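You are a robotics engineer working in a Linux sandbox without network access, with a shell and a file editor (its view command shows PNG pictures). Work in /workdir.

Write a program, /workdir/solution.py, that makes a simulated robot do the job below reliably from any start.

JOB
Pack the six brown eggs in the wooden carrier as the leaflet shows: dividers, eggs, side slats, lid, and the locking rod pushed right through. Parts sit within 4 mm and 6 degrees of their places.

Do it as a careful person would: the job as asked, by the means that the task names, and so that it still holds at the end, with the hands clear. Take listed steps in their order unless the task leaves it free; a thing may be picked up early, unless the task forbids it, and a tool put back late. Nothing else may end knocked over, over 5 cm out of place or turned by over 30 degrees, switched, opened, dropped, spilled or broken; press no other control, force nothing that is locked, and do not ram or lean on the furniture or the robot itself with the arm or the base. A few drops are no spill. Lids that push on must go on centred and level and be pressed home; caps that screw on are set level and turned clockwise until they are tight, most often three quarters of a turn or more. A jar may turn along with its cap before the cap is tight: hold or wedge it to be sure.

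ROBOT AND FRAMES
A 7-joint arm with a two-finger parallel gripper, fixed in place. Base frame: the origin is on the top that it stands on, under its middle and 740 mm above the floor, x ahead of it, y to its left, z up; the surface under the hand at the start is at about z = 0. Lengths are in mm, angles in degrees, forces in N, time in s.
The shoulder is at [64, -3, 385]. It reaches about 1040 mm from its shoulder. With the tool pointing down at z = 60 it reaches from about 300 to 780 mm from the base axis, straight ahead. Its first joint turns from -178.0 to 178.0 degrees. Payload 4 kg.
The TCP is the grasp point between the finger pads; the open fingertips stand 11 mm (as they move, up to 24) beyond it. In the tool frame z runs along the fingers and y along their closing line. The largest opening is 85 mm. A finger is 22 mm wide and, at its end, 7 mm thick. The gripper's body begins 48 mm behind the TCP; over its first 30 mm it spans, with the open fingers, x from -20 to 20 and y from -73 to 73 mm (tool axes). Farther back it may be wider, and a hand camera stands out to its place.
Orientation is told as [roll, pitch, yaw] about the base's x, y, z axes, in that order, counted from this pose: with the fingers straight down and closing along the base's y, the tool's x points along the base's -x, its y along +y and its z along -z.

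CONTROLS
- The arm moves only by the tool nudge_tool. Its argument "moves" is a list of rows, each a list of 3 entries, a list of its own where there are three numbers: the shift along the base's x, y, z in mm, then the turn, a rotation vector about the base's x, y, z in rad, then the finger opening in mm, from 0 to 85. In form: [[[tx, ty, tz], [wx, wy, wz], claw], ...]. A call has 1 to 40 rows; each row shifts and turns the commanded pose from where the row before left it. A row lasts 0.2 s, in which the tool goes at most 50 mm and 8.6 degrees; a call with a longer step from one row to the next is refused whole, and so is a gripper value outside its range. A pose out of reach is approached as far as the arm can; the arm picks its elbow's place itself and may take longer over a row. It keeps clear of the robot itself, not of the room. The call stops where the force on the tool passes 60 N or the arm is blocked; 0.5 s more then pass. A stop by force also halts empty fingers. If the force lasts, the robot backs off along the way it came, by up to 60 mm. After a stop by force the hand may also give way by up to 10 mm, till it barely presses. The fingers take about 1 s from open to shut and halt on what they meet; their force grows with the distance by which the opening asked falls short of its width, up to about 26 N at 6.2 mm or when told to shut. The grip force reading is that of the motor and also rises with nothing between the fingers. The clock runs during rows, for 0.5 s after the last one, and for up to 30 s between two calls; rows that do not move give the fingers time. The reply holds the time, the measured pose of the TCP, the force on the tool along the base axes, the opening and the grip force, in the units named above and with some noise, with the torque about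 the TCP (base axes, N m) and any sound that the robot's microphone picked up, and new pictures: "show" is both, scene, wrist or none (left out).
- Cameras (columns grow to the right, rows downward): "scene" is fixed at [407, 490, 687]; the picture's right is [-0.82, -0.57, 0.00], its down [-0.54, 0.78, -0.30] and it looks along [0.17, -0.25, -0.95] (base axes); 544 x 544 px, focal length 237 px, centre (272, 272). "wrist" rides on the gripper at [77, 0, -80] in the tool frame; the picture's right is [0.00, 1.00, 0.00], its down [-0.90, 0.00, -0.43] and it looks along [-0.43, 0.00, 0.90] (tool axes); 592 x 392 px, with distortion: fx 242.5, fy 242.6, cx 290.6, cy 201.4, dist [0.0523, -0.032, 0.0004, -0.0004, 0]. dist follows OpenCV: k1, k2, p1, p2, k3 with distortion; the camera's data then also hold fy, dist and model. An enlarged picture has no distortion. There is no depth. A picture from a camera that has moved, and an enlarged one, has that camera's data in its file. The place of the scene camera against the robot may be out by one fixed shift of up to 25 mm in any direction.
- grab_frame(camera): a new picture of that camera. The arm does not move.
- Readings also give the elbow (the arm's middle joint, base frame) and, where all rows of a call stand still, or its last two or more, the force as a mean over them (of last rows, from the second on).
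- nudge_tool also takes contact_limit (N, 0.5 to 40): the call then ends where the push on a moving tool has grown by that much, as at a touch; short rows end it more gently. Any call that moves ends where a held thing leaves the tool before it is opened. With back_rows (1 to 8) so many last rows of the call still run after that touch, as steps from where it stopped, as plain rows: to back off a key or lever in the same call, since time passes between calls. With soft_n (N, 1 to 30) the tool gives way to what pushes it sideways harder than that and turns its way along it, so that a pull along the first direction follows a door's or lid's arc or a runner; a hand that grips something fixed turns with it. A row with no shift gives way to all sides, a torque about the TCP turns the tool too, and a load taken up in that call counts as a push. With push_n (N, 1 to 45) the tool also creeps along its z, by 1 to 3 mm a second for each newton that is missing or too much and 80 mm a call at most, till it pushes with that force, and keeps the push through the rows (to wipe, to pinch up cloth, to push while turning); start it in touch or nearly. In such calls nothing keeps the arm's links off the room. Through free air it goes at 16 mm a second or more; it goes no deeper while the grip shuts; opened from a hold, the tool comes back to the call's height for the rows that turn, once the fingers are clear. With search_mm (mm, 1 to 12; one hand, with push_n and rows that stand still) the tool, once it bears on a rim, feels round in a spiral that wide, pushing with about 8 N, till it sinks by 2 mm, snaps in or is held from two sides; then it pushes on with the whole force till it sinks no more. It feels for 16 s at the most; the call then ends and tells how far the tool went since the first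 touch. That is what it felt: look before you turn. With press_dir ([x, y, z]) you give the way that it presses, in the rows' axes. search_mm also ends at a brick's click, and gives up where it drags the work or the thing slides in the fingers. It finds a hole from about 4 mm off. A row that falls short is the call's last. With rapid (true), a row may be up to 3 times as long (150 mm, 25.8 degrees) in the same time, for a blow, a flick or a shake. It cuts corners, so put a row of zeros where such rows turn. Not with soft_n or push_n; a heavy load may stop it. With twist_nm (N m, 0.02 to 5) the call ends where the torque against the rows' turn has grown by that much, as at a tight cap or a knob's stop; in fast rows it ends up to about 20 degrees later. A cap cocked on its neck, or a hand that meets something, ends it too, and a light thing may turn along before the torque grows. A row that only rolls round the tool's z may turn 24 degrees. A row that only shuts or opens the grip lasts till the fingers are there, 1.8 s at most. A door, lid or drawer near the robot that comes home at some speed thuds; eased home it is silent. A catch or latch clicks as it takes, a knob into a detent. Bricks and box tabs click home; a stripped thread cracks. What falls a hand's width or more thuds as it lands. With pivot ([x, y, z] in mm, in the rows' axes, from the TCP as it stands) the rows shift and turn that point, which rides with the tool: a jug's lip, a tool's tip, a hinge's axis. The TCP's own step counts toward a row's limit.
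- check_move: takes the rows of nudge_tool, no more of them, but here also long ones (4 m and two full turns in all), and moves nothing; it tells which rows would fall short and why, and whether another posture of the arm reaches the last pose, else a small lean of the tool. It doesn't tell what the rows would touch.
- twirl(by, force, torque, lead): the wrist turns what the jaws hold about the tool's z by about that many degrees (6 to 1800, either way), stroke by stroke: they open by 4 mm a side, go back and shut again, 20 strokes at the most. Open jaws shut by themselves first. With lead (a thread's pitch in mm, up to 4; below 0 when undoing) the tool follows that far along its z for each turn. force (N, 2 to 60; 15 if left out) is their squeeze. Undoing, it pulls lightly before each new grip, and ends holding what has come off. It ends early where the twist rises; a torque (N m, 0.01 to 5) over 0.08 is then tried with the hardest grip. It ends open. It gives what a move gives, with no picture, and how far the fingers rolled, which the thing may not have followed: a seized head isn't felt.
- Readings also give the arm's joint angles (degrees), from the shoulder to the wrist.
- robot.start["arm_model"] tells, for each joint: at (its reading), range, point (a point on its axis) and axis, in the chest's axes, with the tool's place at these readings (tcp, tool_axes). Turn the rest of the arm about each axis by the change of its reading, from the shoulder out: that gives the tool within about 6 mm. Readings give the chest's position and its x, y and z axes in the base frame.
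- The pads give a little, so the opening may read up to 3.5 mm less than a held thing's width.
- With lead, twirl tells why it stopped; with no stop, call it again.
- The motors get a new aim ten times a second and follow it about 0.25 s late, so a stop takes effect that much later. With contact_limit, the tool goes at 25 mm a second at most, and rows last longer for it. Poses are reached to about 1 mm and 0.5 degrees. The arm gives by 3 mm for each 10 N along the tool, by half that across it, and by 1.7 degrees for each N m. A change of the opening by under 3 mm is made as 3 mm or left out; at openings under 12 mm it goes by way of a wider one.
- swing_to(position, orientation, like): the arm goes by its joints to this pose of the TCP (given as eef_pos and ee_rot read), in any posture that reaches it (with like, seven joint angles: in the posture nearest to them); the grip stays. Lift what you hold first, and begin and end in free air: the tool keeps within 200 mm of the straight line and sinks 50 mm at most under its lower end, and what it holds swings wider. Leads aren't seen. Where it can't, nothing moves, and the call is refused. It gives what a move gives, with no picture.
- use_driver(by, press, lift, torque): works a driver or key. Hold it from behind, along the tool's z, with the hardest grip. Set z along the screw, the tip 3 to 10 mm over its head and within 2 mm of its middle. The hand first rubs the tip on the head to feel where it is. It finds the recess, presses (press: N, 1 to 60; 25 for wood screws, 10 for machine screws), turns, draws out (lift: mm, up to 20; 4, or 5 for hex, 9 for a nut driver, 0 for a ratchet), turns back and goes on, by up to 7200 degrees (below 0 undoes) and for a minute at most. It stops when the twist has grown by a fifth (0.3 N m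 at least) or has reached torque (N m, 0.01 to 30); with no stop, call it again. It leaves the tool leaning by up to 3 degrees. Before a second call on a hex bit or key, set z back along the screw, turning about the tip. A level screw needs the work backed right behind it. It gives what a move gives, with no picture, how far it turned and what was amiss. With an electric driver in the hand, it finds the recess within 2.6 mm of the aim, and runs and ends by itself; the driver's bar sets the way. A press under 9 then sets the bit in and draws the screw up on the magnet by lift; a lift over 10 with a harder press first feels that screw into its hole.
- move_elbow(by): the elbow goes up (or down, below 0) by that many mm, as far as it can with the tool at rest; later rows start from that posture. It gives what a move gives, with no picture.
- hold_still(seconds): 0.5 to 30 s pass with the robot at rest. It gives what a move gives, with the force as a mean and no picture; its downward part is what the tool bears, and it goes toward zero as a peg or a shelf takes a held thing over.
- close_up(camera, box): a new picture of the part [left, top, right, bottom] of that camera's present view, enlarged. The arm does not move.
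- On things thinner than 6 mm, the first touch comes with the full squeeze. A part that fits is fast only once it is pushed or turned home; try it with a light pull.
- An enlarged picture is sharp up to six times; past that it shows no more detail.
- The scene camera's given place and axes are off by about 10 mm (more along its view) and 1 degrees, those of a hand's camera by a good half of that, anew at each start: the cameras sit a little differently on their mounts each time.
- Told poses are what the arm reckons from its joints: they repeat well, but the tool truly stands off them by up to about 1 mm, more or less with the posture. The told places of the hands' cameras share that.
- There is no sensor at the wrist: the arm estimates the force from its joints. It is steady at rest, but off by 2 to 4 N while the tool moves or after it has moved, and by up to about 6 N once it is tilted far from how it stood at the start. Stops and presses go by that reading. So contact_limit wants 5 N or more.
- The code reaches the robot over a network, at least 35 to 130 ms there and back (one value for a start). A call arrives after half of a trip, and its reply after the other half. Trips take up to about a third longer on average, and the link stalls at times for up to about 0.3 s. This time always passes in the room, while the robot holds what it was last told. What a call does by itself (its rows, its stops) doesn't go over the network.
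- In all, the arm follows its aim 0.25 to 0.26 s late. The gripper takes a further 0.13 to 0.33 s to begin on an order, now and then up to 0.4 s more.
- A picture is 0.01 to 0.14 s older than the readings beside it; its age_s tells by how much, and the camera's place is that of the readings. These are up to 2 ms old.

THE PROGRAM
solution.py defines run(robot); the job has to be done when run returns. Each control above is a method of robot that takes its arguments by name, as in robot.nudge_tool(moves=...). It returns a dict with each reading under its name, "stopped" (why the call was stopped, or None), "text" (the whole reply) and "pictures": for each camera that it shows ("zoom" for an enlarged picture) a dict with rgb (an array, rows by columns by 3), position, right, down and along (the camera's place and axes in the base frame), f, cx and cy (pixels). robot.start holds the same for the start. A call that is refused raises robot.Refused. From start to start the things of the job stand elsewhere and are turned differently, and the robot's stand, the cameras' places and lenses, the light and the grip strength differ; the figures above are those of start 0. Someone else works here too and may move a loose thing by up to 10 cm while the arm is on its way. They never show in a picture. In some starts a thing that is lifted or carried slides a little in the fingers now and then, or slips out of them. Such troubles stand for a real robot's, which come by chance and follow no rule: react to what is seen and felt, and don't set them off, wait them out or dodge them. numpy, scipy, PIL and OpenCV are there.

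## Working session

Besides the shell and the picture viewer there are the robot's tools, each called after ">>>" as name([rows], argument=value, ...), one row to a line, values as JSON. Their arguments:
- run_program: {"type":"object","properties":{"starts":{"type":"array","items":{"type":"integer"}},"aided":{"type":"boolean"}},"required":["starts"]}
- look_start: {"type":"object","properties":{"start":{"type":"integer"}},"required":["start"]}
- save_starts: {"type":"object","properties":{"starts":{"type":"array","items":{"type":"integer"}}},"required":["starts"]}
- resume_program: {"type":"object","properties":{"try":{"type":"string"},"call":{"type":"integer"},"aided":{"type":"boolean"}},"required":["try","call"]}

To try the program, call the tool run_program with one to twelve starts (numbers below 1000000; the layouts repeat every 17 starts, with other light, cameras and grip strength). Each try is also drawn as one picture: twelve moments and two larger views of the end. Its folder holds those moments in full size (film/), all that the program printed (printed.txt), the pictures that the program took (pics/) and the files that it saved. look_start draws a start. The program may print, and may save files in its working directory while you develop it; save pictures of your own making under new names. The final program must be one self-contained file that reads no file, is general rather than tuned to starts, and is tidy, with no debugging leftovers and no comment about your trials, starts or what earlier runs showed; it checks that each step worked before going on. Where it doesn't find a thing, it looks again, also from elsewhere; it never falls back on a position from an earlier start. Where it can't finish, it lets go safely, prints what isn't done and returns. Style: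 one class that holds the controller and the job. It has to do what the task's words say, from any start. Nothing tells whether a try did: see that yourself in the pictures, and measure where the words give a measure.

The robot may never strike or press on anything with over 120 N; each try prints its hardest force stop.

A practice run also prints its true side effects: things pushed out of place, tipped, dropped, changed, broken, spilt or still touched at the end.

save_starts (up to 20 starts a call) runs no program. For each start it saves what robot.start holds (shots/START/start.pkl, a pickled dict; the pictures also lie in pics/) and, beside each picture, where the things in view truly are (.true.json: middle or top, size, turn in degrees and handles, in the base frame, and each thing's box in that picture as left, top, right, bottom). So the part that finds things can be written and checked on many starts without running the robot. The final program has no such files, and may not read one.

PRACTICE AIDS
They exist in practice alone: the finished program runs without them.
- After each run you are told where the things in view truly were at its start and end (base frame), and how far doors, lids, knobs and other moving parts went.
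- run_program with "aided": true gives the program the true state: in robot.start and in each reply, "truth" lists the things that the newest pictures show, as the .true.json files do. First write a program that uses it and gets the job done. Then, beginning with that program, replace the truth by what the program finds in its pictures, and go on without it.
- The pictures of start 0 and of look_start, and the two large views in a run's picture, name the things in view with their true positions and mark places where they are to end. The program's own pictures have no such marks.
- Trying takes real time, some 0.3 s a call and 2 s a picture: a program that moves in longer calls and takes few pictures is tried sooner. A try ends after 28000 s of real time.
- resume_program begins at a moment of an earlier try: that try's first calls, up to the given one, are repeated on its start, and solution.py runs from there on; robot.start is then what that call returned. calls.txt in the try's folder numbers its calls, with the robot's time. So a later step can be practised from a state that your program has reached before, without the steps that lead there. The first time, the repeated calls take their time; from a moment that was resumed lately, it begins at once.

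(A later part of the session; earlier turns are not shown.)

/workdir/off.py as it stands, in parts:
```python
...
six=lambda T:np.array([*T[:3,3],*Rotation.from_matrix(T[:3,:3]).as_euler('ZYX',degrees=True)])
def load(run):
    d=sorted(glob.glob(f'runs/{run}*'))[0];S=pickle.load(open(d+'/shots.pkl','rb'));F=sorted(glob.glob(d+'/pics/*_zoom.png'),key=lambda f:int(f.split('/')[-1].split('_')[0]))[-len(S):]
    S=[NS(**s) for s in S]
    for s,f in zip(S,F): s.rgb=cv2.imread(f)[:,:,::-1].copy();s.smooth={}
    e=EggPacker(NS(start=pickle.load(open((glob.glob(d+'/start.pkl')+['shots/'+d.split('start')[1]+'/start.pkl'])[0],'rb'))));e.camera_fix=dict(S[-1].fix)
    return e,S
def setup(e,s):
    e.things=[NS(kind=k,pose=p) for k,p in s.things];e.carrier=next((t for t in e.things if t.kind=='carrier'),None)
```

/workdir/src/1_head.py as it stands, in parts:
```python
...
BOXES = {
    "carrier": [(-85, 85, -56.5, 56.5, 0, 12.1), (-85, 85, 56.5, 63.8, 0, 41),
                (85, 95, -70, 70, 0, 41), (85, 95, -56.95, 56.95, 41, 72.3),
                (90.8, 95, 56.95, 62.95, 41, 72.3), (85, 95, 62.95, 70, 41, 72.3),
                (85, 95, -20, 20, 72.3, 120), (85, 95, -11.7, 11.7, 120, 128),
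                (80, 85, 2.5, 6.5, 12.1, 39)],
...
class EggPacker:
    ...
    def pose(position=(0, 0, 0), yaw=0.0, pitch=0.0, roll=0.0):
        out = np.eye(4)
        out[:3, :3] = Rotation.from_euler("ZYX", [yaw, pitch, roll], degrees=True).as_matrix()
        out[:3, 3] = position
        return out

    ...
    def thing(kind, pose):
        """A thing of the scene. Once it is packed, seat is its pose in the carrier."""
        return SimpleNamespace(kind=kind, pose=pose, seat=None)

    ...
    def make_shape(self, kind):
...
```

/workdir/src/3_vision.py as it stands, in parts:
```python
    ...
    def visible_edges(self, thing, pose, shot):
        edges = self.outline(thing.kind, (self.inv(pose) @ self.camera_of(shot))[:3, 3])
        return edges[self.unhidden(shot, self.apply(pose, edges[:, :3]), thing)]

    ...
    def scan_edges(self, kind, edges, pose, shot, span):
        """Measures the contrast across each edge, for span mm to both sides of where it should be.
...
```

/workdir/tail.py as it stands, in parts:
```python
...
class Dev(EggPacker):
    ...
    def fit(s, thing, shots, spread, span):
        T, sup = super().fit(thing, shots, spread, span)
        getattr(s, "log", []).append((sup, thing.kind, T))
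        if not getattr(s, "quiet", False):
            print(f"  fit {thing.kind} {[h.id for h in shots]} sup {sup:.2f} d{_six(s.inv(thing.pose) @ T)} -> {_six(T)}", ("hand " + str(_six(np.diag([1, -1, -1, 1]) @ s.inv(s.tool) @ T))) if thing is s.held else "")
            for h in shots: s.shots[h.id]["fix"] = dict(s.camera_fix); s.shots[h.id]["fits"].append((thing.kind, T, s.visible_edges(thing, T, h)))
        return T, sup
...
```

```bash
cd /workdir && sed -n 1,290p src/5_job.py
```

```text
    # ---------------------------------------------------------------- handling

    def refine(self, thing, shots, spread, span, least=0.45):
        """Fits a thing to the pictures and keeps the result if enough of its edges were found."""
        pose, support = self.fit(thing, shots, spread, span)
        if support >= least:
            thing.pose = pose
        return support >= least

    def set_carrier(self, pose):
        self.carrier.pose = pose
        for thing in self.things:
            if thing.seat is not None:
                thing.pose = pose @ thing.seat

    def see_carrier(self, shots, play=4):
        seen = self.refine(self.carrier, shots, (play, play, 0.3, 0.03, 0.03, play / 5), 1.5 * play)
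        self.set_carrier(self.pose((*self.carrier.pose[:2, 3], 0), self.yaw_of(self.carrier.pose)))
        return seen

    def study_carrier(self):
        """Finds the carrier, with its x pointing away from the robot, and calibrates both cameras on it."""
        sides = [(-45, 330, 5, 0), (-135, 260, -5, 0), (-90, 240, 15, 120), (-90, 240, 15, -120),
                 (45, 260, 0, 0), (0, 200, 15, 0)]
        last_seen = []
        for attempt in range(4):
            self.carrier = self.find("carrier", last_seen)
            bearing = self.bearing_of(self.carrier.pose[:3, 3])
            yaw = bearing + self.wrap(self.yaw_of(self.carrier.pose) - bearing, 180)
            self.set_carrier(self.pose((*self.carrier.pose[:2, 3], 0), yaw))
            if self.calibrate([self.look_at(self.carrier, yaw + turn, *view) for turn, *view in sides]):
                self.travel(self.from_arm_coordinates((bearing - 25 * attempt, 300, 340, bearing, 0, 0)))
                if self.calibrate_scene() and self.see_carrier([self.look_at(self.carrier, yaw, 250)], 1):
                    return
            last_seen = [self.middle_of(self.carrier)]
            self.forget([self.carrier])
            self.carrier, self.camera_fix = None, {"wrist": np.eye(4), "scene": np.eye(4)}
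        raise RuntimeError("the cameras could not be calibrated on the carrier")

    def find_carrier(self):
        """Finds the carrier again after it has been moved; by its lid, once that is on."""
        packed = [self.carrier] + [thing for thing in self.things if thing.seat is not None]
        mark = next((thing for thing in packed if thing.kind == "lid"), self.carrier)
        self.forget(packed)
        try:
            found = self.find(mark.kind, [self.middle_of(mark)])
        finally:
            self.things += packed
        self.forget([found])
        yaw = self.yaw_of(self.carrier.pose)
        yaw += self.wrap(self.yaw_of(found.pose) - yaw, 180)
        self.set_carrier(self.pose((*found.pose[:2, 3], 0), yaw))

    def resting_spread(self, part, play):
        """The spread for a part that may have been pushed about on what it rests on."""
        upright = np.abs(part.pose[2, :3]) > 0.7
        return (*np.where(upright, 0.5, play), *np.where(upright, play / 2, 0.1))

    def approach(self, part, grasp, opening, spread=None):
        """Comes near a part in two stages, measuring it at each. grasp is the tool's pose in the part's frame."""
        self.grip(opening)
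        for above, go in ((100, self.travel), (20, self.reach)):
            tool = self.backed(part.pose @ grasp, 30)
            go(self.within_reach(self.raised(tool, above)))
            if not self.refine(part, [self.shoot(self.corners_of(part))], spread or self.resting_spread(part, 4), 2 + above / 16):
                raise RuntimeError("it is no longer where it was")

    def take(self, part, tool, thickness):
        """Comes down on a part from just above it and grips it."""
        opening = self.claw
        self.settle(self.backed(tool, 22), [(0, 0, 42)], (1, 0.4, 0.8))
        if self.move(self.backed(self.command, -22), 8, contact_limit=10):
            if part.kind == "egg" or self.lean_of(part.pose) > 45:
                self.settle(tool, [(0, 0, 20)], (0.8, 0.3, 0.5))
        elif np.linalg.norm((self.tool - tool)[:3, 3]) > 2.5 or not self.move(self.backed(self.command, 0.5)):
            raise RuntimeError("the fingers met something on their way to it")
        self.grip(max(0.0, thickness - 9))
        if not max(2.0, thickness - 4.5) < self.width < 1.15 * thickness + 2:
            self.grip(opening)
            raise RuntimeError("the fingers missed it")
        part.in_hand, part.origin, self.held = self.inv(self.tool) @ part.pose, part.pose, part
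        self.square_held()

    def holding(self):
        return self.held is not None and self.width > self.claw + 1.5

    def square_held(self):
        """The pads centre what they hold, and lay its faces along their own."""
        part = self.held
        if part.kind != "egg":
            across = part.in_hand[:3, np.abs(part.in_hand[1, :3]).argmax()]
            part.in_hand = self.turned(part.in_hand, self.turn_between(across, (0, np.sign(across[1]), 0)), (0, 0, 15))
        part.in_hand[1, 3] -= self.apply(part.in_hand, self.shapes[part.kind].middle)[1]

    def lift(self, by):
        self.reach(self.raised(self.command, by), 8)

    def let_go(self, opening):
        if self.held:
            self.held.pose = self.tool @ self.held.in_hand
        self.held = None
        self.grip(opening)
        self.move(self.backed(self.command, 40), 10)

    def farthest_shift(self, part, pose):
        corners = self.shapes[part.kind].corners
        return np.linalg.norm(self.apply(pose, corners) - self.apply(part.pose, corners), axis=1).max()

    def edge_on(self, tool):
        """Whether the scene camera lies in the plane of the finger pads, and so cannot see a plate slide."""
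        ray = tool[:3, 3] - self.views["scene"]["position"]
        return self.held.kind in PLATES and abs(ray @ tool[:3, 1]) < 0.22 * np.linalg.norm(ray)

    def see_held(self, zoom):
        """Measures the carrier and the held part anew. Tells whether either has moved."""
        part = self.held
        if not self.holding():
            raise RuntimeError("it has slipped from the fingers")
        self.square_held()
        shots = [self.shoot(self.apply(self.tool @ part.in_hand, zoom)),
                 self.shoot(self.corners_of(self.carrier), "scene" if part.kind == "rod" else "wrist"),
                 self.scene_shot(part)]
        if not self.see_carrier(shots):
            self.find_carrier()
            return True
        before = part.pose
        if not self.edge_on(self.tool):
            across = np.abs(part.in_hand[1, :3]) > 0.7
            spread = (3, 1, 3, 8, 8, 0.01) if part.kind == "egg" else (*np.where(across, 0.3, 12), *np.where(across, 10, 0.05))
            unmoved = self.fit(part, shots, (0.5, 0.5, 0.5, 0.2, 0.2, 0.2), 1.6)[1]
            pose, support = self.fit(part, shots, spread, 1.3 * max(spread[:3]))
            if max(support, unmoved) < 0.4:
                raise RuntimeError("it is not to be seen in the hand")
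            if part.kind in ("egg", "rod") or self.farthest_shift(part, pose) > 2.5 and support > unmoved:
                part.pose = pose
        if part.kind in PLATES:
            self.refine(part, shots[:2], (4, 0.3, 0.05, 0.02, 0.02, 0.02), 5, 0.3)
        elif part.kind == "lid":
            self.refine(part, shots[:2], (1, 1, 0.5, 0.5, 0.5, 0.3), 3, 0.3)
        part.in_hand = self.inv(self.tool) @ part.pose
        return self.farthest_shift(part, before) > (5 if part.kind == "egg" else 2.5)

    def over(self, seat, by=0.0):
        """The tool pose that holds the part so far above a seat in the carrier."""
        return self.raised(self.carrier.pose @ seat @ self.inv(self.held.in_hand), by)

    def bring(self, seat, by, zoom):
        """Carries the held part to hover above its seat, until it is seen to lie still in the fingers."""
        for _ in range(6):
            if np.linalg.norm((self.over(seat, by) - self.tool)[:3, 3]) > 40 or self.edge_on(self.tool):
                high = self.overhead(self.over(seat), TRAVEL_Z)
                turns = [self.turned(high, (0, 0, turn), high[:3, 3]) for turn in (0, 25, -25, 45, -45)]
                shown = next((tool for tool in turns if self.reachable(tool) and not self.edge_on(tool)), turns[0])
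                self.travel(shown)
                if self.see_held(zoom):
                    continue
                if shown is not turns[0]:
                    self.travel(high)
            seated = self.over(seat, 3)
            if not self.reachable(seated) or self.clearance(seated, self.width, self.held) < 0.5:
                raise RuntimeError("it lies too far askew in the fingers")
            self.reach(self.over(seat, by), contact_limit=10)
            if not self.see_held(zoom):
                return
        raise RuntimeError("it keeps sliding in the fingers")

    def is_seated(self, part, seat):
        """Whether a part lies in its seat, either way round."""
        place = self.carrier.pose @ seat
        if part.kind == "egg":
            return np.linalg.norm((part.pose - place)[:3, 3]) < 3.5 and self.lean_of(part.pose) < 5
        return min(self.farthest_shift(part, place @ self.pose(yaw=turn)) for turn in (0, 180)) < 4

    def check_seated(self, part, seat):
        """Looks whether a part that has been let go lies in its seat."""
        shots = [self.look_at(self.carrier, self.yaw_of(self.tool), 250), self.scene_shot(self.carrier)]
        self.see_carrier(shots)
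        part.pose = self.carrier.pose @ seat
        if not self.refine(part, shots, (3, 3, 3, 1, 1, 1), 4) or not self.is_seated(part, seat):
            raise RuntimeError("it is not in its place")

    # ------------------------------------------------------------------ plates

    def plate_grasps(self, plate, seat):
        """The grips on a plate's upper edge that leave room for the hand at its seat, the best first."""
        tilt, offset = PLATES[plate.kind]
        half, _, height = self.shapes[plate.kind].high
        options = sorted(product(range(-21, 31, 3), range(-54, 55, 6)), key=lambda o: abs(o[0] - 1) + abs(o[1]) * 2)
        grasps = [self.backed(self.hand((offset + shift, 0, height - 17), 0, tilt + lean), self.tip_length(4))
                  for lean, shift in options if abs(offset + shift) < half - 12]
        return [grasp for grasp in grasps if self.free(self.carrier.pose @ seat @ grasp, 5, plate)]

    def plate_hold(self, plate, pose, grasps):
        """The first of the grips that can be had on a plate at that pose, with the pose turned to suit it; else None."""
        holds = ((pose @ self.pose(yaw=turn), grasp) for grasp in grasps for turn in (0, 180))
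        return next((hold for hold in holds if pose[2, 2] > -0.1 and self.free(hold[0] @ hold[1], 24, plate, 1.5)), None)

    def lay_on_post(self, plate, grasps):
        """Lays a fallen plate on top of a post of the carrier, where the fingers can get at its faces."""
        middle = self.shapes[plate.kind].middle
        side = self.bearing_of(self.carrier.pose[:3, 3]) - self.yaw_of(self.carrier.pose)
        rests = [self.pose((x, 0, POST_Z + 2.2), side + turn, 0, 90) @ self.pose(-middle)
                 for turn in (-25, -10, -40, 5, -55) for x in (90, -90)]
        rests = [rest for rest in rests if self.plate_hold(plate, self.carrier.pose @ rest, grasps)]
        for depth, along, roll, heading, turn, rest in product((7, 1.2), (0, 15, -15, 30, -30), (90, -90, 180, 0), (0, 180),
                                                               (0, 180), rests):
            thickness = 2 * middle[2] if roll % 180 else 4.5
            grasp = self.pose(middle, roll=roll) @ self.backed(self.hand((along, 0, -depth), heading), self.tip_length(thickness))
            seat = rest @ self.pose(yaw=turn)
            if all(self.free(pose @ grasp, thickness + 8, plate, 0) for pose in (plate.pose, self.carrier.pose @ seat)):
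                break
        else:
            raise RuntimeError("it lies where the fingers cannot get at it")
        self.approach(plate, grasp, thickness + 8)
        self.take(plate, plate.pose @ grasp, thickness)
        self.lift(40)
        self.bring(seat, 10, self.shapes[plate.kind].corners)
        self.settle(self.over(seat, 3), [self.apply(plate.in_hand, middle)], (0.7, 0.7, 0.7))
        self.move(self.raised(self.command, -3), 1, contact_limit=8)
        self.let_go(thickness + 8)
        plate.pose = self.carrier.pose @ seat
        if not self.refine(plate, [self.look_at(plate, self.yaw_of(self.tool), 220)], self.resting_spread(plate, 6), 8):
            raise RuntimeError("it did not stay on the post")

    def place_plate(self, plate, seat):
        half, _, height = self.shapes[plate.kind].high
        if plate.kind == "slat" and self.lean_of(plate.pose) > 90:
            plate.pose = plate.pose @ self.pose((0, 0, height), roll=180)
        grasps = self.plate_grasps(plate, seat)
        hold = self.plate_hold(plate, plate.pose, grasps)
        if hold is None:
            self.lay_on_post(plate, grasps)
            hold = self.plate_hold(plate, plate.pose, grasps)
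        if hold is None:
            raise RuntimeError("it is out of reach")
        plate.pose, grasp = hold
        self.approach(plate, grasp, 24)
        self.take(plate, plate.pose @ grasp, 4.5)
        self.reach(self.pose(25 * plate.pose[2, 2] * plate.pose[:3, 2] + (0, 0, 15)) @ self.command, 8)
        zoom = [(25, 0, height), (half + 8, 0, height), (half + 8, 0, -10)]
        mouth = (END_WALL_Z if plate.kind == "slat" else CELL_WALL_Z) - seat[2, 3]
        for attempt in range(4):
            self.bring(seat, mouth + 8, zoom)
            if plate.kind == "slat":
                entered = self.enter_slat(seat, 0.4 + 0.45 * attempt) and not self.see_held(zoom)
                bottom = self.over(seat, -1)
            else:
                self.settle(self.over(seat, mouth + 2), self.apply(plate.in_hand, [(-half, 0, 0), (half, 0, 0)]), (0.4, 0.3, 1))
                entered, bottom = True, self.raised(self.command, -mouth - 3.5)
            if entered:
                self.move(bottom, 3, contact_limit=10)
                if self.tool[2, 3] < self.over(seat, 5)[2, 3]:
                    self.let_go(14)
                    return self.check_seated(plate, seat)
            self.lift(max(0, self.over(seat, mouth + 18)[2, 3] - self.command[2, 3]))
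        raise RuntimeError("it does not go into its slots")

    def enter_slat(self, seat, sweep):
        """Eases the slat's square ends into their grooves: first the end that the camera sees, then the other."""
        def entering(depth, along, across, turn):
            end = self.pose((90 + along, across, END_WALL_Z - CELL_WALL_Z - depth), turn, 2)
            return self.over(seat @ end @ self.pose((-90, 0, 0)))

        start = entering(-2, -1.5, 0, 0)
        self.settle(start, self.apply(self.held.in_hand, [(-90, 0, 0), (90, 0, 0)]), (0.6, 0.4, 1))
        way = [entering(k / 7 - 1, -1.5, sweep * np.sin(k * np.pi / 4), 0) for k in range(37)]
        way += [entering(4.5 + k / 8, 0.5 + 0.7 * sweep * np.sin(k * np.pi / 11), 0, 0.8 * sweep * np.sin(k * np.pi / 5))
                for k in range(51)]
        return self.send(way + self.line(way[-1], entering(13, 0, 0, 0), 1), contact_limit=14)

    # -------------------------------------------------------------------- eggs

    def egg_grasp(self, egg, heading, tilt, roll=0.0):
        """The tool pose for a grip above the egg's waist, so that the fingertips stay over the walls of its cell."""
        height = 7.6 + 7 * np.sin(np.radians(abs(tilt))) + 18 * np.sin(np.radians(abs(roll)))
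        tool = self.hand(self.apply(egg.pose, (0, 0, height)), heading, tilt, roll)
        return tool @ self.pose((tilt / 6, 0, -self.tip_length(41)))

    def upright_egg(self, egg, heading):
        """Sets the egg's x, which is free, to face that heading."""
        level = self.pose(egg.pose[:3, 3], heading)
        egg.pose = self.turned(level, self.turn_between((0, 0, 1), egg.pose[:3, 2]), level[:3, 3])

    def place_egg(self, egg, seat):
        cell = (self.carrier.pose @ seat)[:3, 3]
        if np.linalg.norm(egg.pose[:3, 3] - cell) > 8 or self.lean_of(egg.pose) > 25:
            self.fetch_egg(egg, seat)
        for attempt in range(8):
            if not self.held:
                self.regrip_egg(egg)
```

```bash
cd /workdir && sed -n 290,600p src/5_job.py
```

```text
                self.regrip_egg(egg)
            self.seat_egg(seat)
            released = egg.pose
            seen = self.refine(egg, [self.shoot(self.corners_of(egg)), self.scene_shot(egg)], (3, 3, 1, 12, 12, 0.01), 5)
            if not seen or self.lean_of(egg.pose) > 25:
                raise RuntimeError("it did not stay upright in its cell")
            # An egg that is let go beside the middle of its cup rolls there: the next is aimed that way.
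            rolled = (egg.pose - released)[:3, 2] @ self.carrier.pose[:3, :2]
            self.egg_trim = np.clip(self.egg_trim + 6 * np.clip(rolled, -0.06, 0.06), -1, 1)
            if self.lean_of(egg.pose) < 2.2 + attempt / 3:
                return
        if not self.is_seated(egg, seat):
            raise RuntimeError("it keeps leaning in its cell")

    def on_board(self, egg):
        return self.lean_of(egg.pose) < 10 and np.linalg.norm((egg.pose - self.carrier.pose)[:2, 3]) > 85

    def fetch_egg(self, egg, seat):
        self.cups += [other.pose[:3, 3] for other in self.loose("egg") if self.on_board(other)]
        for _ in range(3):
            if not self.on_board(egg):
                self.stand_egg(egg)
        bearing = self.bearing_of(egg.pose[:3, 3])
        self.upright_egg(egg, bearing)
        tilt = next((t for t in range(0, 45, 2) if self.reachable(self.raised(self.egg_grasp(egg, bearing, t), 30))), None)
        if tilt is None or not self.on_board(egg):
            raise RuntimeError("it does not stand within reach")
        self.approach(egg, self.inv(egg.pose) @ self.egg_grasp(egg, bearing, tilt), 56, (4, 4, 0.3, 0.01, 0.01, 0.01))
        self.take(egg, self.egg_grasp(egg, bearing, tilt), 37.5)
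        self.lift(30)
        self.bring(seat, 40, self.shapes["egg"].corners)

    def stand_egg(self, egg):
        """Takes a fallen egg round its waist, and stands it as upright as it can in a free cup of the egg board."""
        grips = [(self.backed(self.hand(egg.pose[:3, 3], heading, tilt), self.tip_length(41) + short), short)
                 for heading, tilt, short in product(range(0, 360, 10), range(-20, 41, 10), (-5, 3, 8, 12.5))]
        grips.sort(key=lambda grip: (egg.pose[:3, 2] @ grip[0][:3, 2] + 2 * abs(egg.pose[:3, 2] @ grip[0][:3, 1])
                                     + grip[1] / 20 + 0.5 * grip[0][2, 2]))
        tool, short = next((grip for grip in grips if self.free(grip[0], 50, egg, 0, BOARD_Z)), (None, 0))
        if tool is None:
            raise RuntimeError("it lies where the fingers cannot get at it")
        grasp = self.inv(egg.pose) @ tool
        self.approach(egg, grasp, 50)
        self.take(egg, egg.pose @ grasp, min(41, 45 - 0.7 * short))
        self.lift(70)
        self.refine(egg, [self.shoot(self.apply(self.tool @ egg.in_hand, self.shapes["egg"].corners)), self.scene_shot(egg)],
                    (4, 4, 4, 15, 15, 0.01), 6)
        egg.in_hand = self.inv(self.tool) @ egg.pose
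        cups = [cup for cup in np.unique(np.round(self.cups), axis=0) if self.gap(cup[None], egg) > 19]
        for share, turn, cup in product(np.linspace(1, 0, 9), (0, 30, -30, 60, -60, 90, -90, 120, -120), cups):
            pose = self.hand((0, 0, 0), self.bearing_of(cup) + turn) @ egg.in_hand
            pose[:3, 3] = cup
            tool = self.turned(pose, share * self.turn_between(pose[:3, 2], (0, 0, 1)), cup) @ self.inv(egg.in_hand)
            if self.free(tool, 50, egg, 3, BOARD_Z):
                break
        else:
            raise RuntimeError("there is no free cup to stand it in")
        self.travel(self.raised(tool, 35))
        self.move(tool, 5, contact_limit=8)
        self.let_go(50)
        shots = [self.look_at(egg, self.bearing_of(cup), 220, 20, aside) for aside in (-90, 90)]
        for span in (10, 4):
            if not self.refine(egg, shots, (6, 6, 6, 25, 25, 0.01), span):
                raise RuntimeError("it did not stay in the cup")

    def regrip_egg(self, egg):
        """Takes a leaning egg up from its cup again, with the hand leaning half as far."""
        heading = self.yaw_of(self.carrier.pose)
        self.upright_egg(egg, heading)
        egg.pose[2, 3] = EGG_SEAT_Z
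        roll, pitch, _ = np.clip(self.turn_of(self.pose(yaw=-heading) @ egg.pose) / 2, -7, 7)
        grasps = [self.egg_grasp(egg, heading, -pitch * share, roll * share) for share in (1, 0.5, 0)]
        self.claw = 49
        self.take(egg, next((tool for tool in grasps if self.clearance(tool, 49, egg) > 0.5), grasps[-1]), 37.5)
        self.lift(8)

    def seat_egg(self, seat):
        """Sets the held egg down in its cup, as upright as the room for the hand allows."""
        egg = self.held
        for by in (8, 2.5):
            upright = self.over(self.pose((*self.egg_trim, -0.5)) @ seat)
            centre = self.apply(upright, egg.in_hand[:3, 3])
            back = self.turn_of(self.hand((0, 0, 0), self.yaw_of(self.carrier.pose)) @ self.inv(upright))
            axes = self.carrier.pose[:3, :3]
            shares = sorted(((a, b) for a in np.arange(0, 1.1, 0.2) for b in np.arange(0, 1.1, 0.2)),
                            key=lambda share: np.linalg.norm(back @ axes[:, :2] * share))
            options = (self.turned(upright, axes @ (back @ axes * (*share, 1)), centre) for share in shares)
            tool = next((each for each in options if self.clearance(each, 45, egg) > -0.3), None)
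            if tool is None:
                raise RuntimeError("it lies too deep in the fingers")
            if not self.move(self.raised(tool, by), 5, contact_limit=9):
                raise RuntimeError("it met something on its way into the cell")
            if by > 5:
                self.see_held(self.shapes["egg"].corners)
        self.settle(self.raised(tool, 2.5), [egg.in_hand[:3, 3]], (0.3, 0.3, 0.5))
        self.move(self.raised(self.command, -2.5))
        self.let_go(45)

    # ------------------------------------------------------------- lid and rod

    def place_lid(self, lid, seat):
        grips = [(-90, 0, 16)] + [(0, tilt, 69.4) for tilt in range(0, 31, 5)]
        for (heading, tilt, thickness), turn in ((grip, turn) for grip in grips for turn in (0, 180)):
            grasp = self.backed(self.hand((0, 0, 10 + tilt / 5), heading, tilt), self.tip_length(thickness))
            if self.reachable(self.raised(lid.pose @ self.pose(yaw=turn) @ grasp, 30)):
                lid.pose = lid.pose @ self.pose(yaw=turn)
                break
        else:
            raise RuntimeError("it is out of reach")
        opening = min(OPEN, thickness + 20)
        self.approach(lid, grasp, opening)
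        self.take(lid, lid.pose @ grasp, thickness)
        self.lift(30)
        mouth = POST_Z - END_WALL_Z
        for attempt in range(4):
            self.bring(seat, mouth + 8, self.shapes["lid"].corners)
            self.settle(self.over(seat, mouth + 2), self.apply(lid.in_hand, [(-85, 0, 0), (85, 0, 0)]), (0.4, 0.4, 1))
            way = [self.pose(self.carrier.pose[:3, :3] @ (0.6 * attempt * np.sin(k * np.pi / 4), 0, -k / 4)) @ self.command for k in range(25)]
            self.send(way + self.line(way[-1], self.raised(way[0], -mouth - 3), 4), contact_limit=9)
            if self.tool[2, 3] < self.over(seat, 4)[2, 3]:
                self.let_go(opening)
                return self.check_seated(lid, seat)
            self.lift(self.over(seat, mouth + 12)[2, 3] - self.command[2, 3])
        raise RuntimeError("it does not go down over the posts")

    def rod_seat(self, tip, pitch=0.0, yaw=0.0):
        """The rod's pose in the carrier with its tip at that x, slanted about the first bore."""
        return self.pose((-90, 0, BORE_Z), yaw, pitch) @ self.pose((tip - 25, 0, 0))

    def unrolled(self, pose):
        return self.pose(pose[:3, 3], self.yaw_of(pose), -np.degrees(np.arcsin(pose[2, 0])))

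    def rolled(self, pose, grasp, rod, room):
        """The rod's pose, rolled no farther than it takes for the hand to have reach and room; else None."""
        poses = (self.unrolled(pose) @ self.pose(roll=roll)
                 for roll in sorted(range(-40, 41, 4), key=lambda angle: abs(angle - 1) * (1 + (angle < 0))))
        return next((each for each in poses if self.free(each @ grasp, 28, rod, room)), None)

    def rod_grasp(self, rod):
        """A grip near the rod's middle for which there is reach and room."""
        for (depth, room), tilt, along in product(((10, 8), (6, 1)), (0, -10), (-10, 5, 20, 35)):
            grasp = self.backed(self.hand((along, 0, 0), 0, tilt), self.tip_length(12) - depth)
            pose = self.rolled(rod.pose, grasp, rod, room)
            if pose is not None:
                rod.pose = pose
                return grasp
        raise RuntimeError("it is out of reach")

    def place_rod(self, rod, seat):
        if rod.pose[2, 3] < BORE_Z - 15:
            self.start_rod(rod)
        for _ in range(5):
            tip = self.see_rod(rod)
            if tip > self.apply(seat, (115, 0, 0))[0] - 1.7:
                return
            self.advance_rod(rod, tip)
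        raise RuntimeError("it does not go right through")

    def start_rod(self, rod):
        """Takes the rod by its middle, slides it into the first post and leaves it hanging there."""
        grasp = self.rod_grasp(rod)
        self.approach(rod, grasp, 28, (4, 3, 3, 0.01, 1, 1))
        self.take(rod, rod.pose @ grasp, 12)
        self.lift(28)
        # The knob may lie under the plate that the robot stands on.
        overlap = self.corners_of(self.stand)[:, 0].max() + 15 - self.corners_of(rod)[:, 0].min()
        self.move(self.pose((max(overlap, 0), 0, 0)) @ self.command, 10, contact_limit=10)
        before = self.rolled(self.carrier.pose @ self.rod_seat(-105), grasp, rod, 3)
        if before is None:
            raise RuntimeError("there is no room for it before the carrier")
        roll = self.inv(self.carrier.pose @ self.rod_seat(-105)) @ before
        zoom = [(20, 0, 0), (140, 0, 20), (140, 0, -20)]
        for _ in range(4):
            self.bring(self.rod_seat(-105) @ roll, 0, zoom)
            self.settle(self.over(self.rod_seat(-99) @ roll), self.apply(rod.in_hand, [(115, 0, 0), (0, 0, 0)]), (2, 0.5, 0.5))
            if self.move(self.over(self.rod_seat(-83) @ roll), 2, contact_limit=9) and not self.see_held(zoom):
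                tip = 4 + rod.in_hand[0, 3]
                if self.move(self.over(self.rod_seat(tip) @ roll), 5, contact_limit=10):
                    self.move(self.over(self.rod_seat(tip, -7) @ roll))
                    return self.let_go(28)
            self.reach(self.over(self.rod_seat(-108) @ roll), 5)
        raise RuntimeError("it does not go into the first post")

    def see_rod(self, rod):
        """Measures the rod in the carrier from the side. Gives the x of its tip."""
        shots = [self.look_at(rod, self.yaw_of(self.carrier.pose) - 90, 230, 20),
                 self.shoot(self.corners_of(self.carrier)), self.scene_shot(rod)]
        if not self.see_carrier(shots, 10):
            raise RuntimeError("the carrier is no longer where it was")
        tip = self.apply(self.inv(self.carrier.pose) @ rod.pose, (115, 0, 0))[0]
        fits = []
        for pitch in (-8, 0):
            rod.pose = self.carrier.pose @ self.rod_seat(tip, pitch)
            fits.append(self.fit(rod, shots, (15, 4, 3, 0.01, 3, 4), 16))
        rod.pose, support = max(fits, key=lambda each: each[1])
        if support < 0.45:
            raise RuntimeError("it is not to be seen in the carrier")
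        rod.pose = self.unrolled(rod.pose)
        return self.apply(self.inv(self.carrier.pose) @ rod.pose, (115, 0, 0))[0]

    def advance_rod(self, rod, tip):
        """Takes the rod between the posts, where the camera sees its tip, and feeds it through the second post."""
        for along in (37, 45, 53, 62, 72, 82, 92, 20):
            tool = self.backed(rod.pose @ self.hand((along, 0, 0), 0), self.tip_length(12) - 7)
            if tip - 115 + along > -68 and self.clearance(tool, 26, rod) > 0.3:
                break
        else:
            raise RuntimeError("there is no room to take it between the posts")
        self.grip(26)
        self.travel(self.backed(tool, 40))
        self.take(rod, tool, 12)
        rod.origin = None
        if tip < 79:
            self.move(self.over(self.rod_seat(tip)), 2, contact_limit=12)
        for _ in range(3 if tip < 88 else 0):
            self.reach(self.over(self.rod_seat(79)), 4, contact_limit=10)
            self.see_held([(along + 20, 0, 0), (135, 0, 20), (135, 0, -20)])
            if np.linalg.norm(self.apply(self.inv(self.carrier.pose) @ rod.pose, (115, 0, 0))[1:] - (0, BORE_Z)) < 1.2:
                break
        self.move(self.over(self.rod_seat(min(110.8, 185 - along))), 2, contact_limit=9)
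        self.let_go(26)

    # ----------------------------------------------------------------- the job

    def put_back(self):
        """Sets what is still held down where it was taken from, and draws the open hand back."""
        part = self.held
        if self.holding() and part.origin is not None:
            tool = part.origin @ self.inv(part.in_hand)
            with suppress(RuntimeError, self.robot.Refused):
                if np.linalg.norm((tool - self.tool)[:3, 3]) > 25:
                    self.travel(self.raised(tool, 90))
                self.move(tool, 5, contact_limit=8)
        self.let_go(self.width + 10 if part else self.claw)

    def pack(self, kind, place, seat):
        """Finds a part and puts it in its seat. After a mishap it looks at everything anew and begins again."""
        last_seen = []
        for _ in range(7):
            part = self.find(kind, last_seen)
            try:
                if not self.is_seated(part, seat):
                    place(part, seat)
                part.seat = seat
                return
            except (RuntimeError, self.robot.Refused) as trouble:
                print(f"Trouble with the {NAMES[kind]}: {trouble}.")
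                if self.held:
                    part.pose = self.tool @ part.in_hand
                places = [self.middle_of(part)]
                self.put_back()
                places += [self.middle_of(thing) for thing in [part, *self.loose(kind)]]
                last_seen = [np.array([*point[:2], 30]) for point in places]
                self.look_over(kind)
        raise RuntimeError(f"the {NAMES[kind]} could not be put in its place")

    def look_over(self, kind):
        """Forgets where the loose parts of a kind were, and checks on the carrier and the plates' rack."""
        racks = self.loose("rack") if kind in PLATES else []
        self.forget(racks + [thing for each in (PLATES if racks else [kind]) for thing in self.loose(each)])
        yaw = self.yaw_of(self.carrier.pose)
        if not self.see_carrier([self.look_at(self.carrier, yaw, 280), self.scene_shot(self.carrier)], 8):
            self.find_carrier()
        for rack in racks:
            self.inspect("rack", self.middle_of(rack), RESTS["rack"])

    def run(self):
        steps = [("long", self.place_plate, self.pose((0, 0, FLOOR_Z)))]
        steps += [("short", self.place_plate, self.pose((x, 0, FLOOR_Z), -90)) for x in (-NOTCH_X, NOTCH_X)]
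        steps += [("egg", self.place_egg, self.pose((*cell, EGG_SEAT_Z))) for cell in CELLS]
        steps += [("slat", self.place_plate, self.pose((0, y, CELL_WALL_Z))) for y in (GROOVE_Y, -GROOVE_Y)]
        steps += [("lid", self.place_lid, self.pose((0, 0, END_WALL_Z))), ("rod", self.place_rod, self.rod_seat(111))]
        try:
            self.move(self.overhead(self.command, SWING_Z))
            self.study_carrier()
            while steps:
                self.pack(*steps[0])
                steps.pop(0)
            print("The carrier is packed and locked.")
        except (RuntimeError, self.robot.Refused) as trouble:
            print(f"Stopped: {trouble}. Not done: {', '.join(NAMES[step[0]] for step in steps)}.")
            self.put_back()
        self.move(self.overhead(self.command, 260))


def run(robot):
    EggPacker(robot).run()
```

```bash
cd /workdir && cat tail.py var.py mk.sh off.py show.py fl.sh lg.sh; cat tmp/t6.py; ls runs
```

```text
import pickle as _pk, traceback as _tb
np.set_printoptions(suppress=True, precision=2, linewidth=200)
_N = {"carrier": "egg carrier", "long": "long divider", "short": "short divider", "slat": "side slat", "egg": "brown egg", "lid": "carrier lid", "rod": "locking rod"}
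def _six(T): return np.array([*T[:3, 3], *Rotation.from_matrix(T[:3, :3]).as_euler("ZYX", degrees=True)])
class _Spy:
    def __init__(s, robot):
        s.r = robot; s.start = robot.start; s.Refused = robot.Refused; s.n = 0; s.truth = robot.start.get("truth") or []; s.seen = set(); s.note(s.truth, False)
    def note(s, truth, show=True):
        for t in truth or []:
            key = (t["name"], *t["centre"], t["tilt"])
            if not any(o[0] == key[0] and np.abs(np.subtract(o[1:], key[1:])).max() < 2 for o in s.seen):
                s.seen.add(key)
                if show: print("   TRUTH", t["name"], [int(c) for c in t["centre"]], t["yaw"], t["tilt"])
    def __getattr__(s, name):
        def call(**k):
            s.n += 1
            try: r = getattr(s.r, name)(**k)
            except s.Refused as e: print("REFUSED", name, str(k)[:200], e); raise
            if "eef_pos" in r:
                extra = {a: b for a, b in r.items() if a not in ("stopped", "text", "time_s", "eef_pos", "ee_rot", "ft_force", "torque", "width", "grasp_force", "joint angles", "elbow", "chest position", "chest axes", "pictures", "truth", "mean force") and "joints allow" not in a}
                print(f" #{s.n} {name[:5]} t{r['time_s']} p{r['eef_pos']} r{r['ee_rot']} F{r['ft_force']} M{r['torque']} w{r['width']} g{r['grasp_force']} q{[int(a) for a in r['joint angles']]}", r["stopped"] or "", extra or "")
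            if r.get("truth") and r.get("pictures"): s.truth = r["truth"]; s.note(s.truth)
            return r
        return call
class Dev(EggPacker):
    shots = []
    def shoot(s, *a, **k):
        sh = super().shoot(*a, **k); sh.id = len(s.shots)
        s.shots.append(dict(vars(sh), smooth={}, rgb=None, fits=[], call=s.robot.n, truth=s.robot.truth, held=s.held and (s.held.kind, s.held.in_hand), fix=dict(s.camera_fix), things=[(t.kind, t.pose.copy()) for t in s.things])); return sh
    def fit(s, thing, shots, spread, span):
        T, sup = super().fit(thing, shots, spread, span)
        getattr(s, "log", []).append((sup, thing.kind, T))
        if not getattr(s, "quiet", False):
            print(f"  fit {thing.kind} {[h.id for h in shots]} sup {sup:.2f} d{_six(s.inv(thing.pose) @ T)} -> {_six(T)}", ("hand " + str(_six(np.diag([1, -1, -1, 1]) @ s.inv(s.tool) @ T))) if thing is s.held else "")
            for h in shots: s.shots[h.id]["fix"] = dict(s.camera_fix); s.shots[h.id]["fits"].append((thing.kind, T, s.visible_edges(thing, T, h)))
        return T, sup
    def settle(s, *a, **k):
        n = s.robot.n; e = super().settle(*a, **k); print("  settle", s.robot.n - n, e.round(2).tolist()); return e
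    def _q(name):
        def f(s, *a, **k):
            was = getattr(s, "quiet", False); s.quiet = True
            try: return getattr(EggPacker, name)(s, *a, **k)
            finally: s.quiet = was
        return f
    def calibrate(s, shots):
        s.quiet = True; ok = super().calibrate(shots); s.quiet = False; print("CAL", ok, _six(s.camera_fix["wrist"]), _six(s.carrier.pose)); return ok
    def apparent_carrier(s, shot):
        was = getattr(s, "quiet", False); s.quiet = True; r = super().apparent_carrier(shot); s.quiet = was
        if not was: print("CAL scene", shot.id, round(r[1], 2))
        return r
    def note(s, guesses, shots, spread):
        n = len(s.things); s.quiet = True; s.log = []; super().note(guesses, shots, spread); s.quiet = False
        print("  cand", [h.id for h in shots], *[f"{k}:{sup:.2f}{[int(v) for v in _six(T)]}".replace(" ", "") for sup, k, T in sorted(s.log[1::2], key=lambda e: -e[0])[:9]])
        for t in s.things[n:]:
            print("  noted", t.kind, _six(t.pose))
            for h in shots: s.shots[h.id]["fits"].append((t.kind, t.pose, s.visible_edges(t, t.pose, h)))
    def survey(s, turn): print("SURVEY", turn); return super().survey(turn)
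    def find(s, kind, last_seen=()): print("FIND", kind, len(last_seen)); return super().find(kind, last_seen)
    def find_carrier(s): print("REFIND carrier"); return super().find_carrier()
    def pack(s, kind, place, seat):
        if kind not in KINDS: return
        super().pack(kind, place, seat)
        t = next(t for t in s.things if t.seat is seat); print("RESULT", kind, _six(s.inv(s.carrier.pose @ seat) @ t.pose), "call", s.robot.n)
def run(robot):
    d = Dev(_Spy(robot))
    try: d.run()
    except Exception:
        print("ERROR", _tb.format_exc().replace("\n", " | ")[-330:]); d.robot.grab_frame(camera="scene"); d.shoot()
    _pk.dump(robot.start, open("start.pkl", "wb")); _pk.dump(d.shots, open("shots.pkl", "wb")); print(" \n" * 1500)
KINDS = ("long", "short", "egg", "slat", "lid", "rod")
PRESS = 0.0
#!/bin/bash
cat src/[0-9]*.py "$@" > solution.py && python3 -m py_compile solution.py
import pickle,time,numpy as np,glob,sys
from types import SimpleNamespace as NS
exec(''.join(open(f).read() for f in sorted(glob.glob('src/[0-9]*.py'))))
np.set_printoptions(suppress=True,precision=2,linewidth=200)
six=lambda T:np.array([*T[:3,3],*Rotation.from_matrix(T[:3,:3]).as_euler('ZYX',degrees=True)])
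def load(run):
    d=sorted(glob.glob(f'runs/{run}*'))[0];S=pickle.load(open(d+'/shots.pkl','rb'));F=sorted(glob.glob(d+'/pics/*_zoom.png'),key=lambda f:int(f.split('/')[-1].split('_')[0]))[-len(S):]
    S=[NS(**s) for s in S]
    for s,f in zip(S,F): s.rgb=cv2.imread(f)[:,:,::-1].copy();s.smooth={}
    e=EggPacker(NS(start=pickle.load(open((glob.glob(d+'/start.pkl')+['shots/'+d.split('start')[1]+'/start.pkl'])[0],'rb'))));e.camera_fix=dict(S[-1].fix)
    return e,S
def setup(e,s):
    e.things=[NS(kind=k,pose=p) for k,p in s.things];e.carrier=next((t for t in e.things if t.kind=='carrier'),None)
import sys,glob,pickle,cv2,numpy as np
# usage: show.py runprefix cols scale ids...   (id with trailing n = no overlay)
d=sorted(glob.glob(f'runs/{sys.argv[1]}*'))[0];S=pickle.load(open(d+'/shots.pkl','rb'));F=sorted(glob.glob(d+'/pics/*_zoom.png'),key=lambda f:int(f.split('/')[-1].split('_')[0]))[-len(S):]
cols=int(sys.argv[2]);sc=float(sys.argv[3]);ims=[]
for a in sys.argv[4:]:
    i=int(a.rstrip('n'));s=S[i];im=cv2.resize(cv2.imread(F[i]),None,fx=sc,fy=sc,interpolation=cv2.INTER_CUBIC if sc>1 else cv2.INTER_AREA)
    for k,T,E in ([] if a.endswith('n') else s['fits']):
        M=np.linalg.inv(s['told']@s['fix'][s['camera']])@T;v=E[:,:3]@M[:3,:3].T+M[:3,3]
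        for u in (s['f']*v[:,:2]/v[:,2:]+s['centre']+.5)*sc-.5: cv2.circle(im,tuple((u*16).astype(int)),12,(255,80,0) if k=='carrier' else (255,0,255),-1,cv2.LINE_AA,4)
    cv2.putText(im,a,(4,16),0,.5,(255,255,0),1);ims.append(im)
h=max(i.shape[0] for i in ims);w=max(i.shape[1] for i in ims)
M=np.zeros(((len(ims)+cols-1)//cols*h,cols*w,3),np.uint8)
for k,i in enumerate(ims): M[k//cols*h:k//cols*h+i.shape[0],k%cols*w:k%cols*w+i.shape[1]]=i
cv2.imwrite('tmp/m.jpg',M,[cv2.IMWRITE_JPEG_QUALITY,92])
#!/bin/bash
# finder + events view
grep -v '^ *$' runs/$1/printed.txt | grep -E 'stopped|^[A-Z]|cand|noted' | sed -E 's/ r\[.* w/ w/; s/ q\[[^]]*\]//; s/; the commanded.*//; s/  */ /g; s/\[ /[/g' | cut -c1-${2:-260}
#!/bin/bash
grep -v '^ *$' runs/$1/printed.txt | sed -E 's/ q\[[^]]*\]//; s/ M\[[^]]*\]//; s/ t[0-9.]+ / /; s/\{.*joints allow.*//; s/([0-9]\.[0-9])[0-9]+/\1/g; s/  */ /g; s/, /,/g; s/nudge //; s/\[ /[/g; s/-0\.0? /0 /g; s/ 0\.0? / 0 /g; s/the force on the tool changed.*/force/' | cut -c1-170
from off import *
e,S=load('014_start10');setup(e,S[21])
r=e.thing('rack',e.pose((332.3,-225.8,0),44.3))
ims=[]
for i in (21,22):
    s=S[i];im=cv2.resize(s.rgb[:,:,::-1],None,fx=2.2,fy=2.2,interpolation=cv2.INTER_CUBIC)
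    for u in (e.project(s,e.apply(r.pose,e.visible_edges(r,r.pose,s)[:,:3]))[0]+.5)*2.2-.5: cv2.circle(im,tuple((u*16).astype(int)),16,(255,80,0),-1,cv2.LINE_AA,4)
    ims.append(im[:,250:1050])
cv2.imwrite('tmp/m.jpg',np.hstack(ims))
002_start3
003_start3
004_start3
005_start3
006_start3
007_start1
007_start2
007_start4
007_start5
007_start6
007_start7
008_start1
008_start13
008_start2
008_start4
008_start5
008_start6
008_start7
008_start8
009_start1
009_start13
009_start2
009_start6
009_start7
009_start8
010_start2
010_start4
010_start5
010_start7
011_start4
012_start0
012_start10
012_start11
012_start12
012_start14
012_start9
013_start10
013_start13
013_start14
014_start10
```

```bash
cd /workdir && cat > tmp/t6.py <<'E'
from off import *
e,S=load('014_start10');setup(e,S[21])
print([t for t in S[21].truth if 'rack' in t['name']])
ims=[]
for i in (21,22,23):
    s=S[i];im=cv2.resize(s.rgb[:,:,::-1],None,fx=2.2,fy=2.2,interpolation=cv2.INTER_CUBIC)
    ims.append(im[:,250:1050])
cv2.imwrite('tmp/m.jpg',np.hstack(ims))
E
cp tmp/t6.py t_.py; python3 t_.py
```

```text
[]
```

View /workdir/tmp/m.jpg

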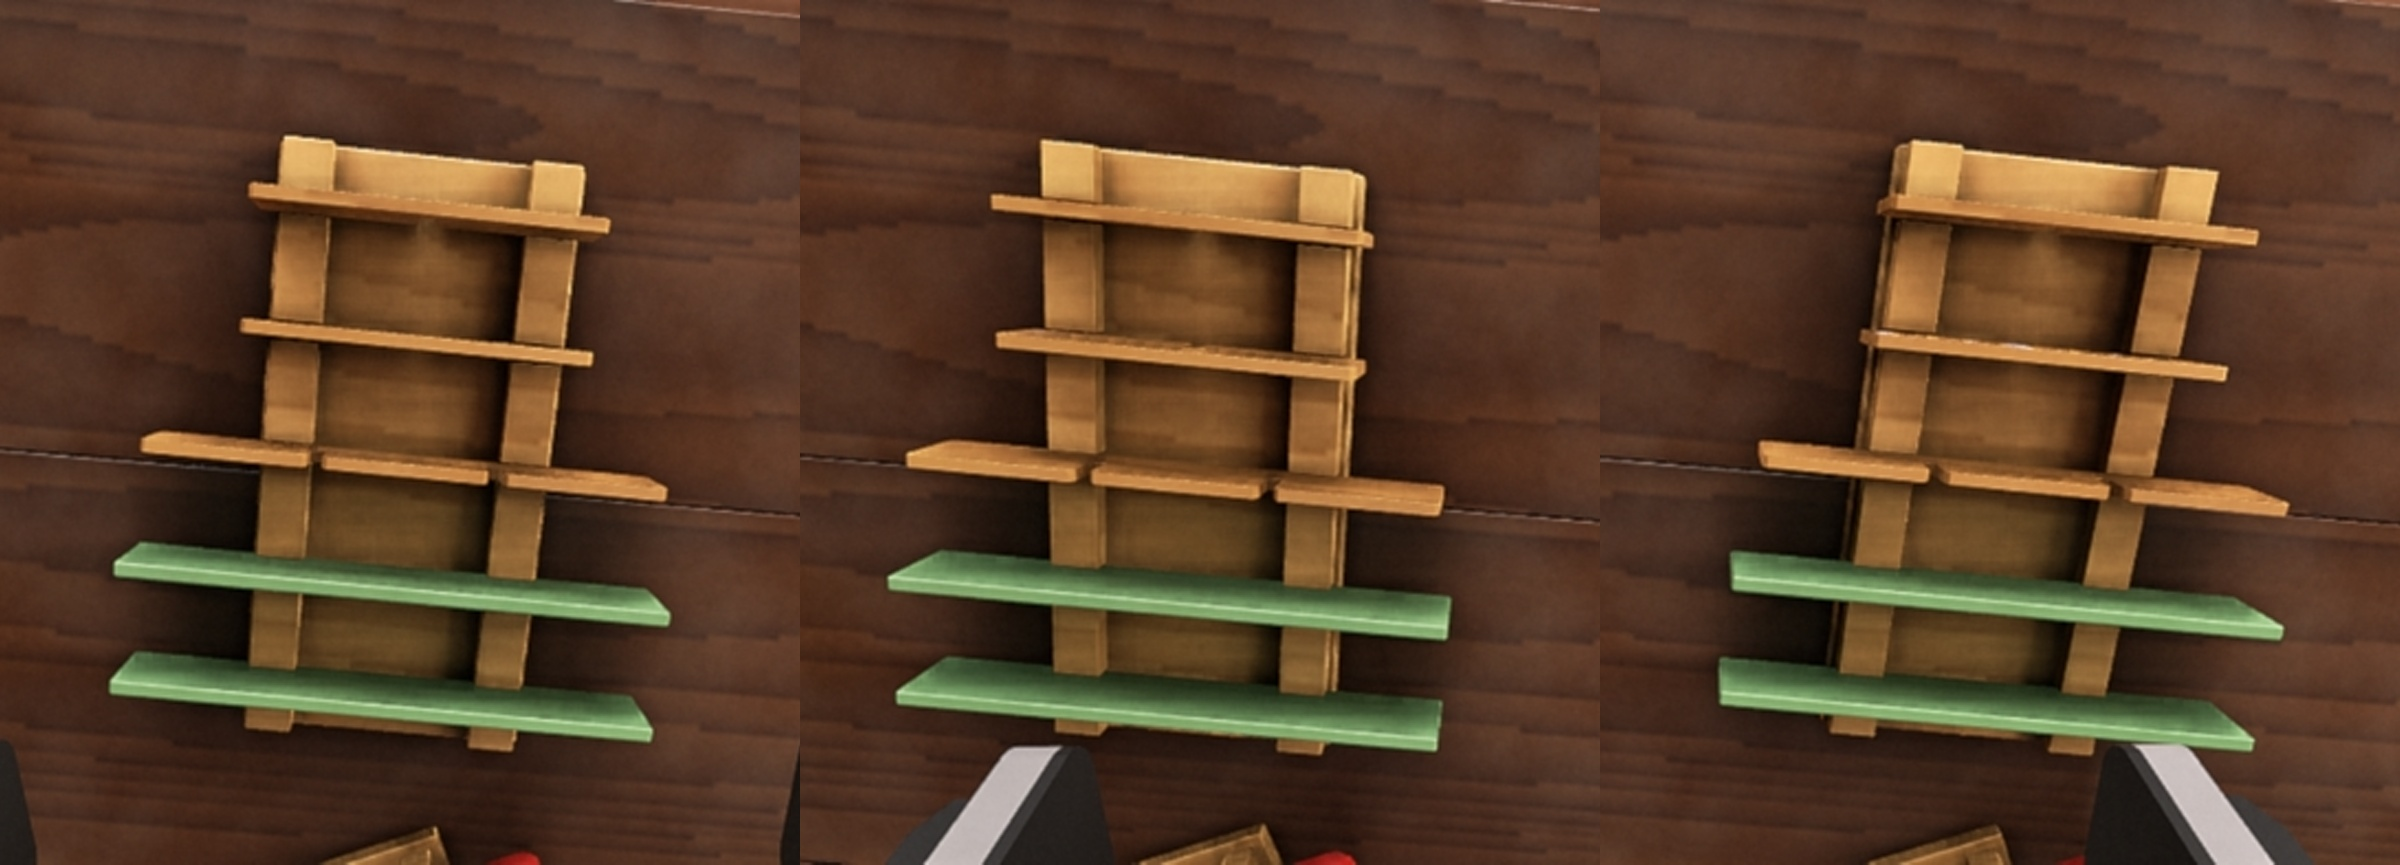

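```bash
cd /workdir && cat > t_.py <<'E'
from off import *
e,S=load('014_start10');setup(e,S[21])
sh=[S[i] for i in (21,22,23)]
print([(t['name'],t['centre'],t['yaw'],t.get('size')) for t in S[21].truth])
def ev(p):
    bx,by,bz,x0,x1,h,ye=p
    BOXES['rack']=[(-bx,bx,-by,by,0,bz),(x0,x1,3,37,bz,h),(x0,x1,43,77,bz,h),(x0,x1,83,ye,bz,h)]
    e.shapes['rack']=e.make_shape('rack')
    r=e.thing('rack',e.pose((332.3,-225.8,0),44.3))
    r.pose,s=e.fit(r,sh,(2,2,.1,.05,.05,1),2.5)
    tot=[]
    for h_ in sh:
        sc=e.scan_edges('rack',e.visible_edges(r,r.pose,h_),r.pose,h_,1.0);tot.append(sc.contrast[:,12]/(sc.contrast[:,12]+40))
    return np.concatenate(tot).mean(),s,six(r.pose)
p=np.array([50,100,10,32,48,18,100.])
for it in range(2):
  for k in (3,4,5,0,1,6):
    res=[]
    for d in (-2,-1,0,1,2,3,4):
        q=p.copy();q[k]+=d;res.append(ev(q)[0])
    print(k,np.round(res,3));p[k]+=(-2,-1,0,1,2,3,4)[np.argmax(res)]
print(p,ev(p))
E
python3 t_.py
```

```text
[('egg carrier', [488.0, 32.0, 64.0], 47.0, [190.0, 140.0, 128.0]), ('long divider', [332.0, -226.0, 24.0], 44.0, [169.0, 4.0, 28.0]), ('short divider', [388.0, -283.0, 24.0], 44.0, [110.0, 4.0, 28.0]), ('side slat', [304.0, -197.0, 26.0], 44.0, [180.0, 5.0, 31.0]), ('short divider', [360.0, -254.0, 24.0], 44.0, [110.0, 4.0, 28.0]), ('side slat', [276.0, -169.0, 26.0], 44.0, [180.0, 5.0, 31.0]), ('brown egg', [692.0, 107.0, 37.0], 45.0, [43.0, 43.0, 56.0]), ('brown egg', [745.0, 160.0, 37.0], 45.0, [43.0, 43.0, 56.0]), ('brown egg', [798.0, 212.0, 37.0], 45.0, [43.0, 43.0, 56.0]), ('brown egg', [745.0, 53.0, 37.0], 45.0, [43.0, 43.0, 56.0]), ('brown egg', [798.0, 106.0, 37.0], 45.0, [43.0, 43.0, 56.0]), ('brown egg', [851.0, 159.0, 37.0], 45.0, [43.0, 43.0, 56.0]), ('carrier lid', [685.0, 340.0, 15.0], 53.0, [200.0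, 140.0, 30.0]), ('locking rod', [227.0, -60.0, 28.0], -21.0, [24.0, 24.0, 230.0]), ('slotted board', [332.0, -226.0, 9.0], 44.0, [100.0, 200.0, 18.0]), ('rod rest', [226.0, -61.0, 15.0], 69.0, [160.0, 40.0, 29.0])]
3 [0.47 0.51 0.53 0.49 0.45 0.44 0.43]
4 [0.43 0.49 0.53 0.52 0.48 0.46 0.47]
5 [0.51 0.52 0.53 0.52 0.5  0.48 0.46]
0 [0.51 0.5  0.53 0.51 0.5  0.47 0.45]
1 [0.5  0.5  0.53 0.52 0.5  0.48 0.48]
6 [0.5  0.51 0.53 0.52 0.51 0.51 0.5 ]
3 [0.47 0.51 0.53 0.49 0.45 0.44 0.43]
4 [0.43 0.49 0.53 0.52 0.48 0.46 0.47]
5 [0.51 0.52 0.53 0.52 0.5  0.48 0.46]
0 [0.51 0.5  0.53 0.51 0.5  0.47 0.45]
1 [0.5  0.5  0.53 0.52 0.5  0.48 0.48]
6 [0.5  0.51 0.53 0.52 0.51 0.51 0.5 ]
[ 50. 100.  10.  32.  48.  18. 100.] (np.float32(0.52603227), 0.6518817204301075, array([ 332.12, -226.55,   -0.04,   44.4 ,   -0.01,    0.01]))
```

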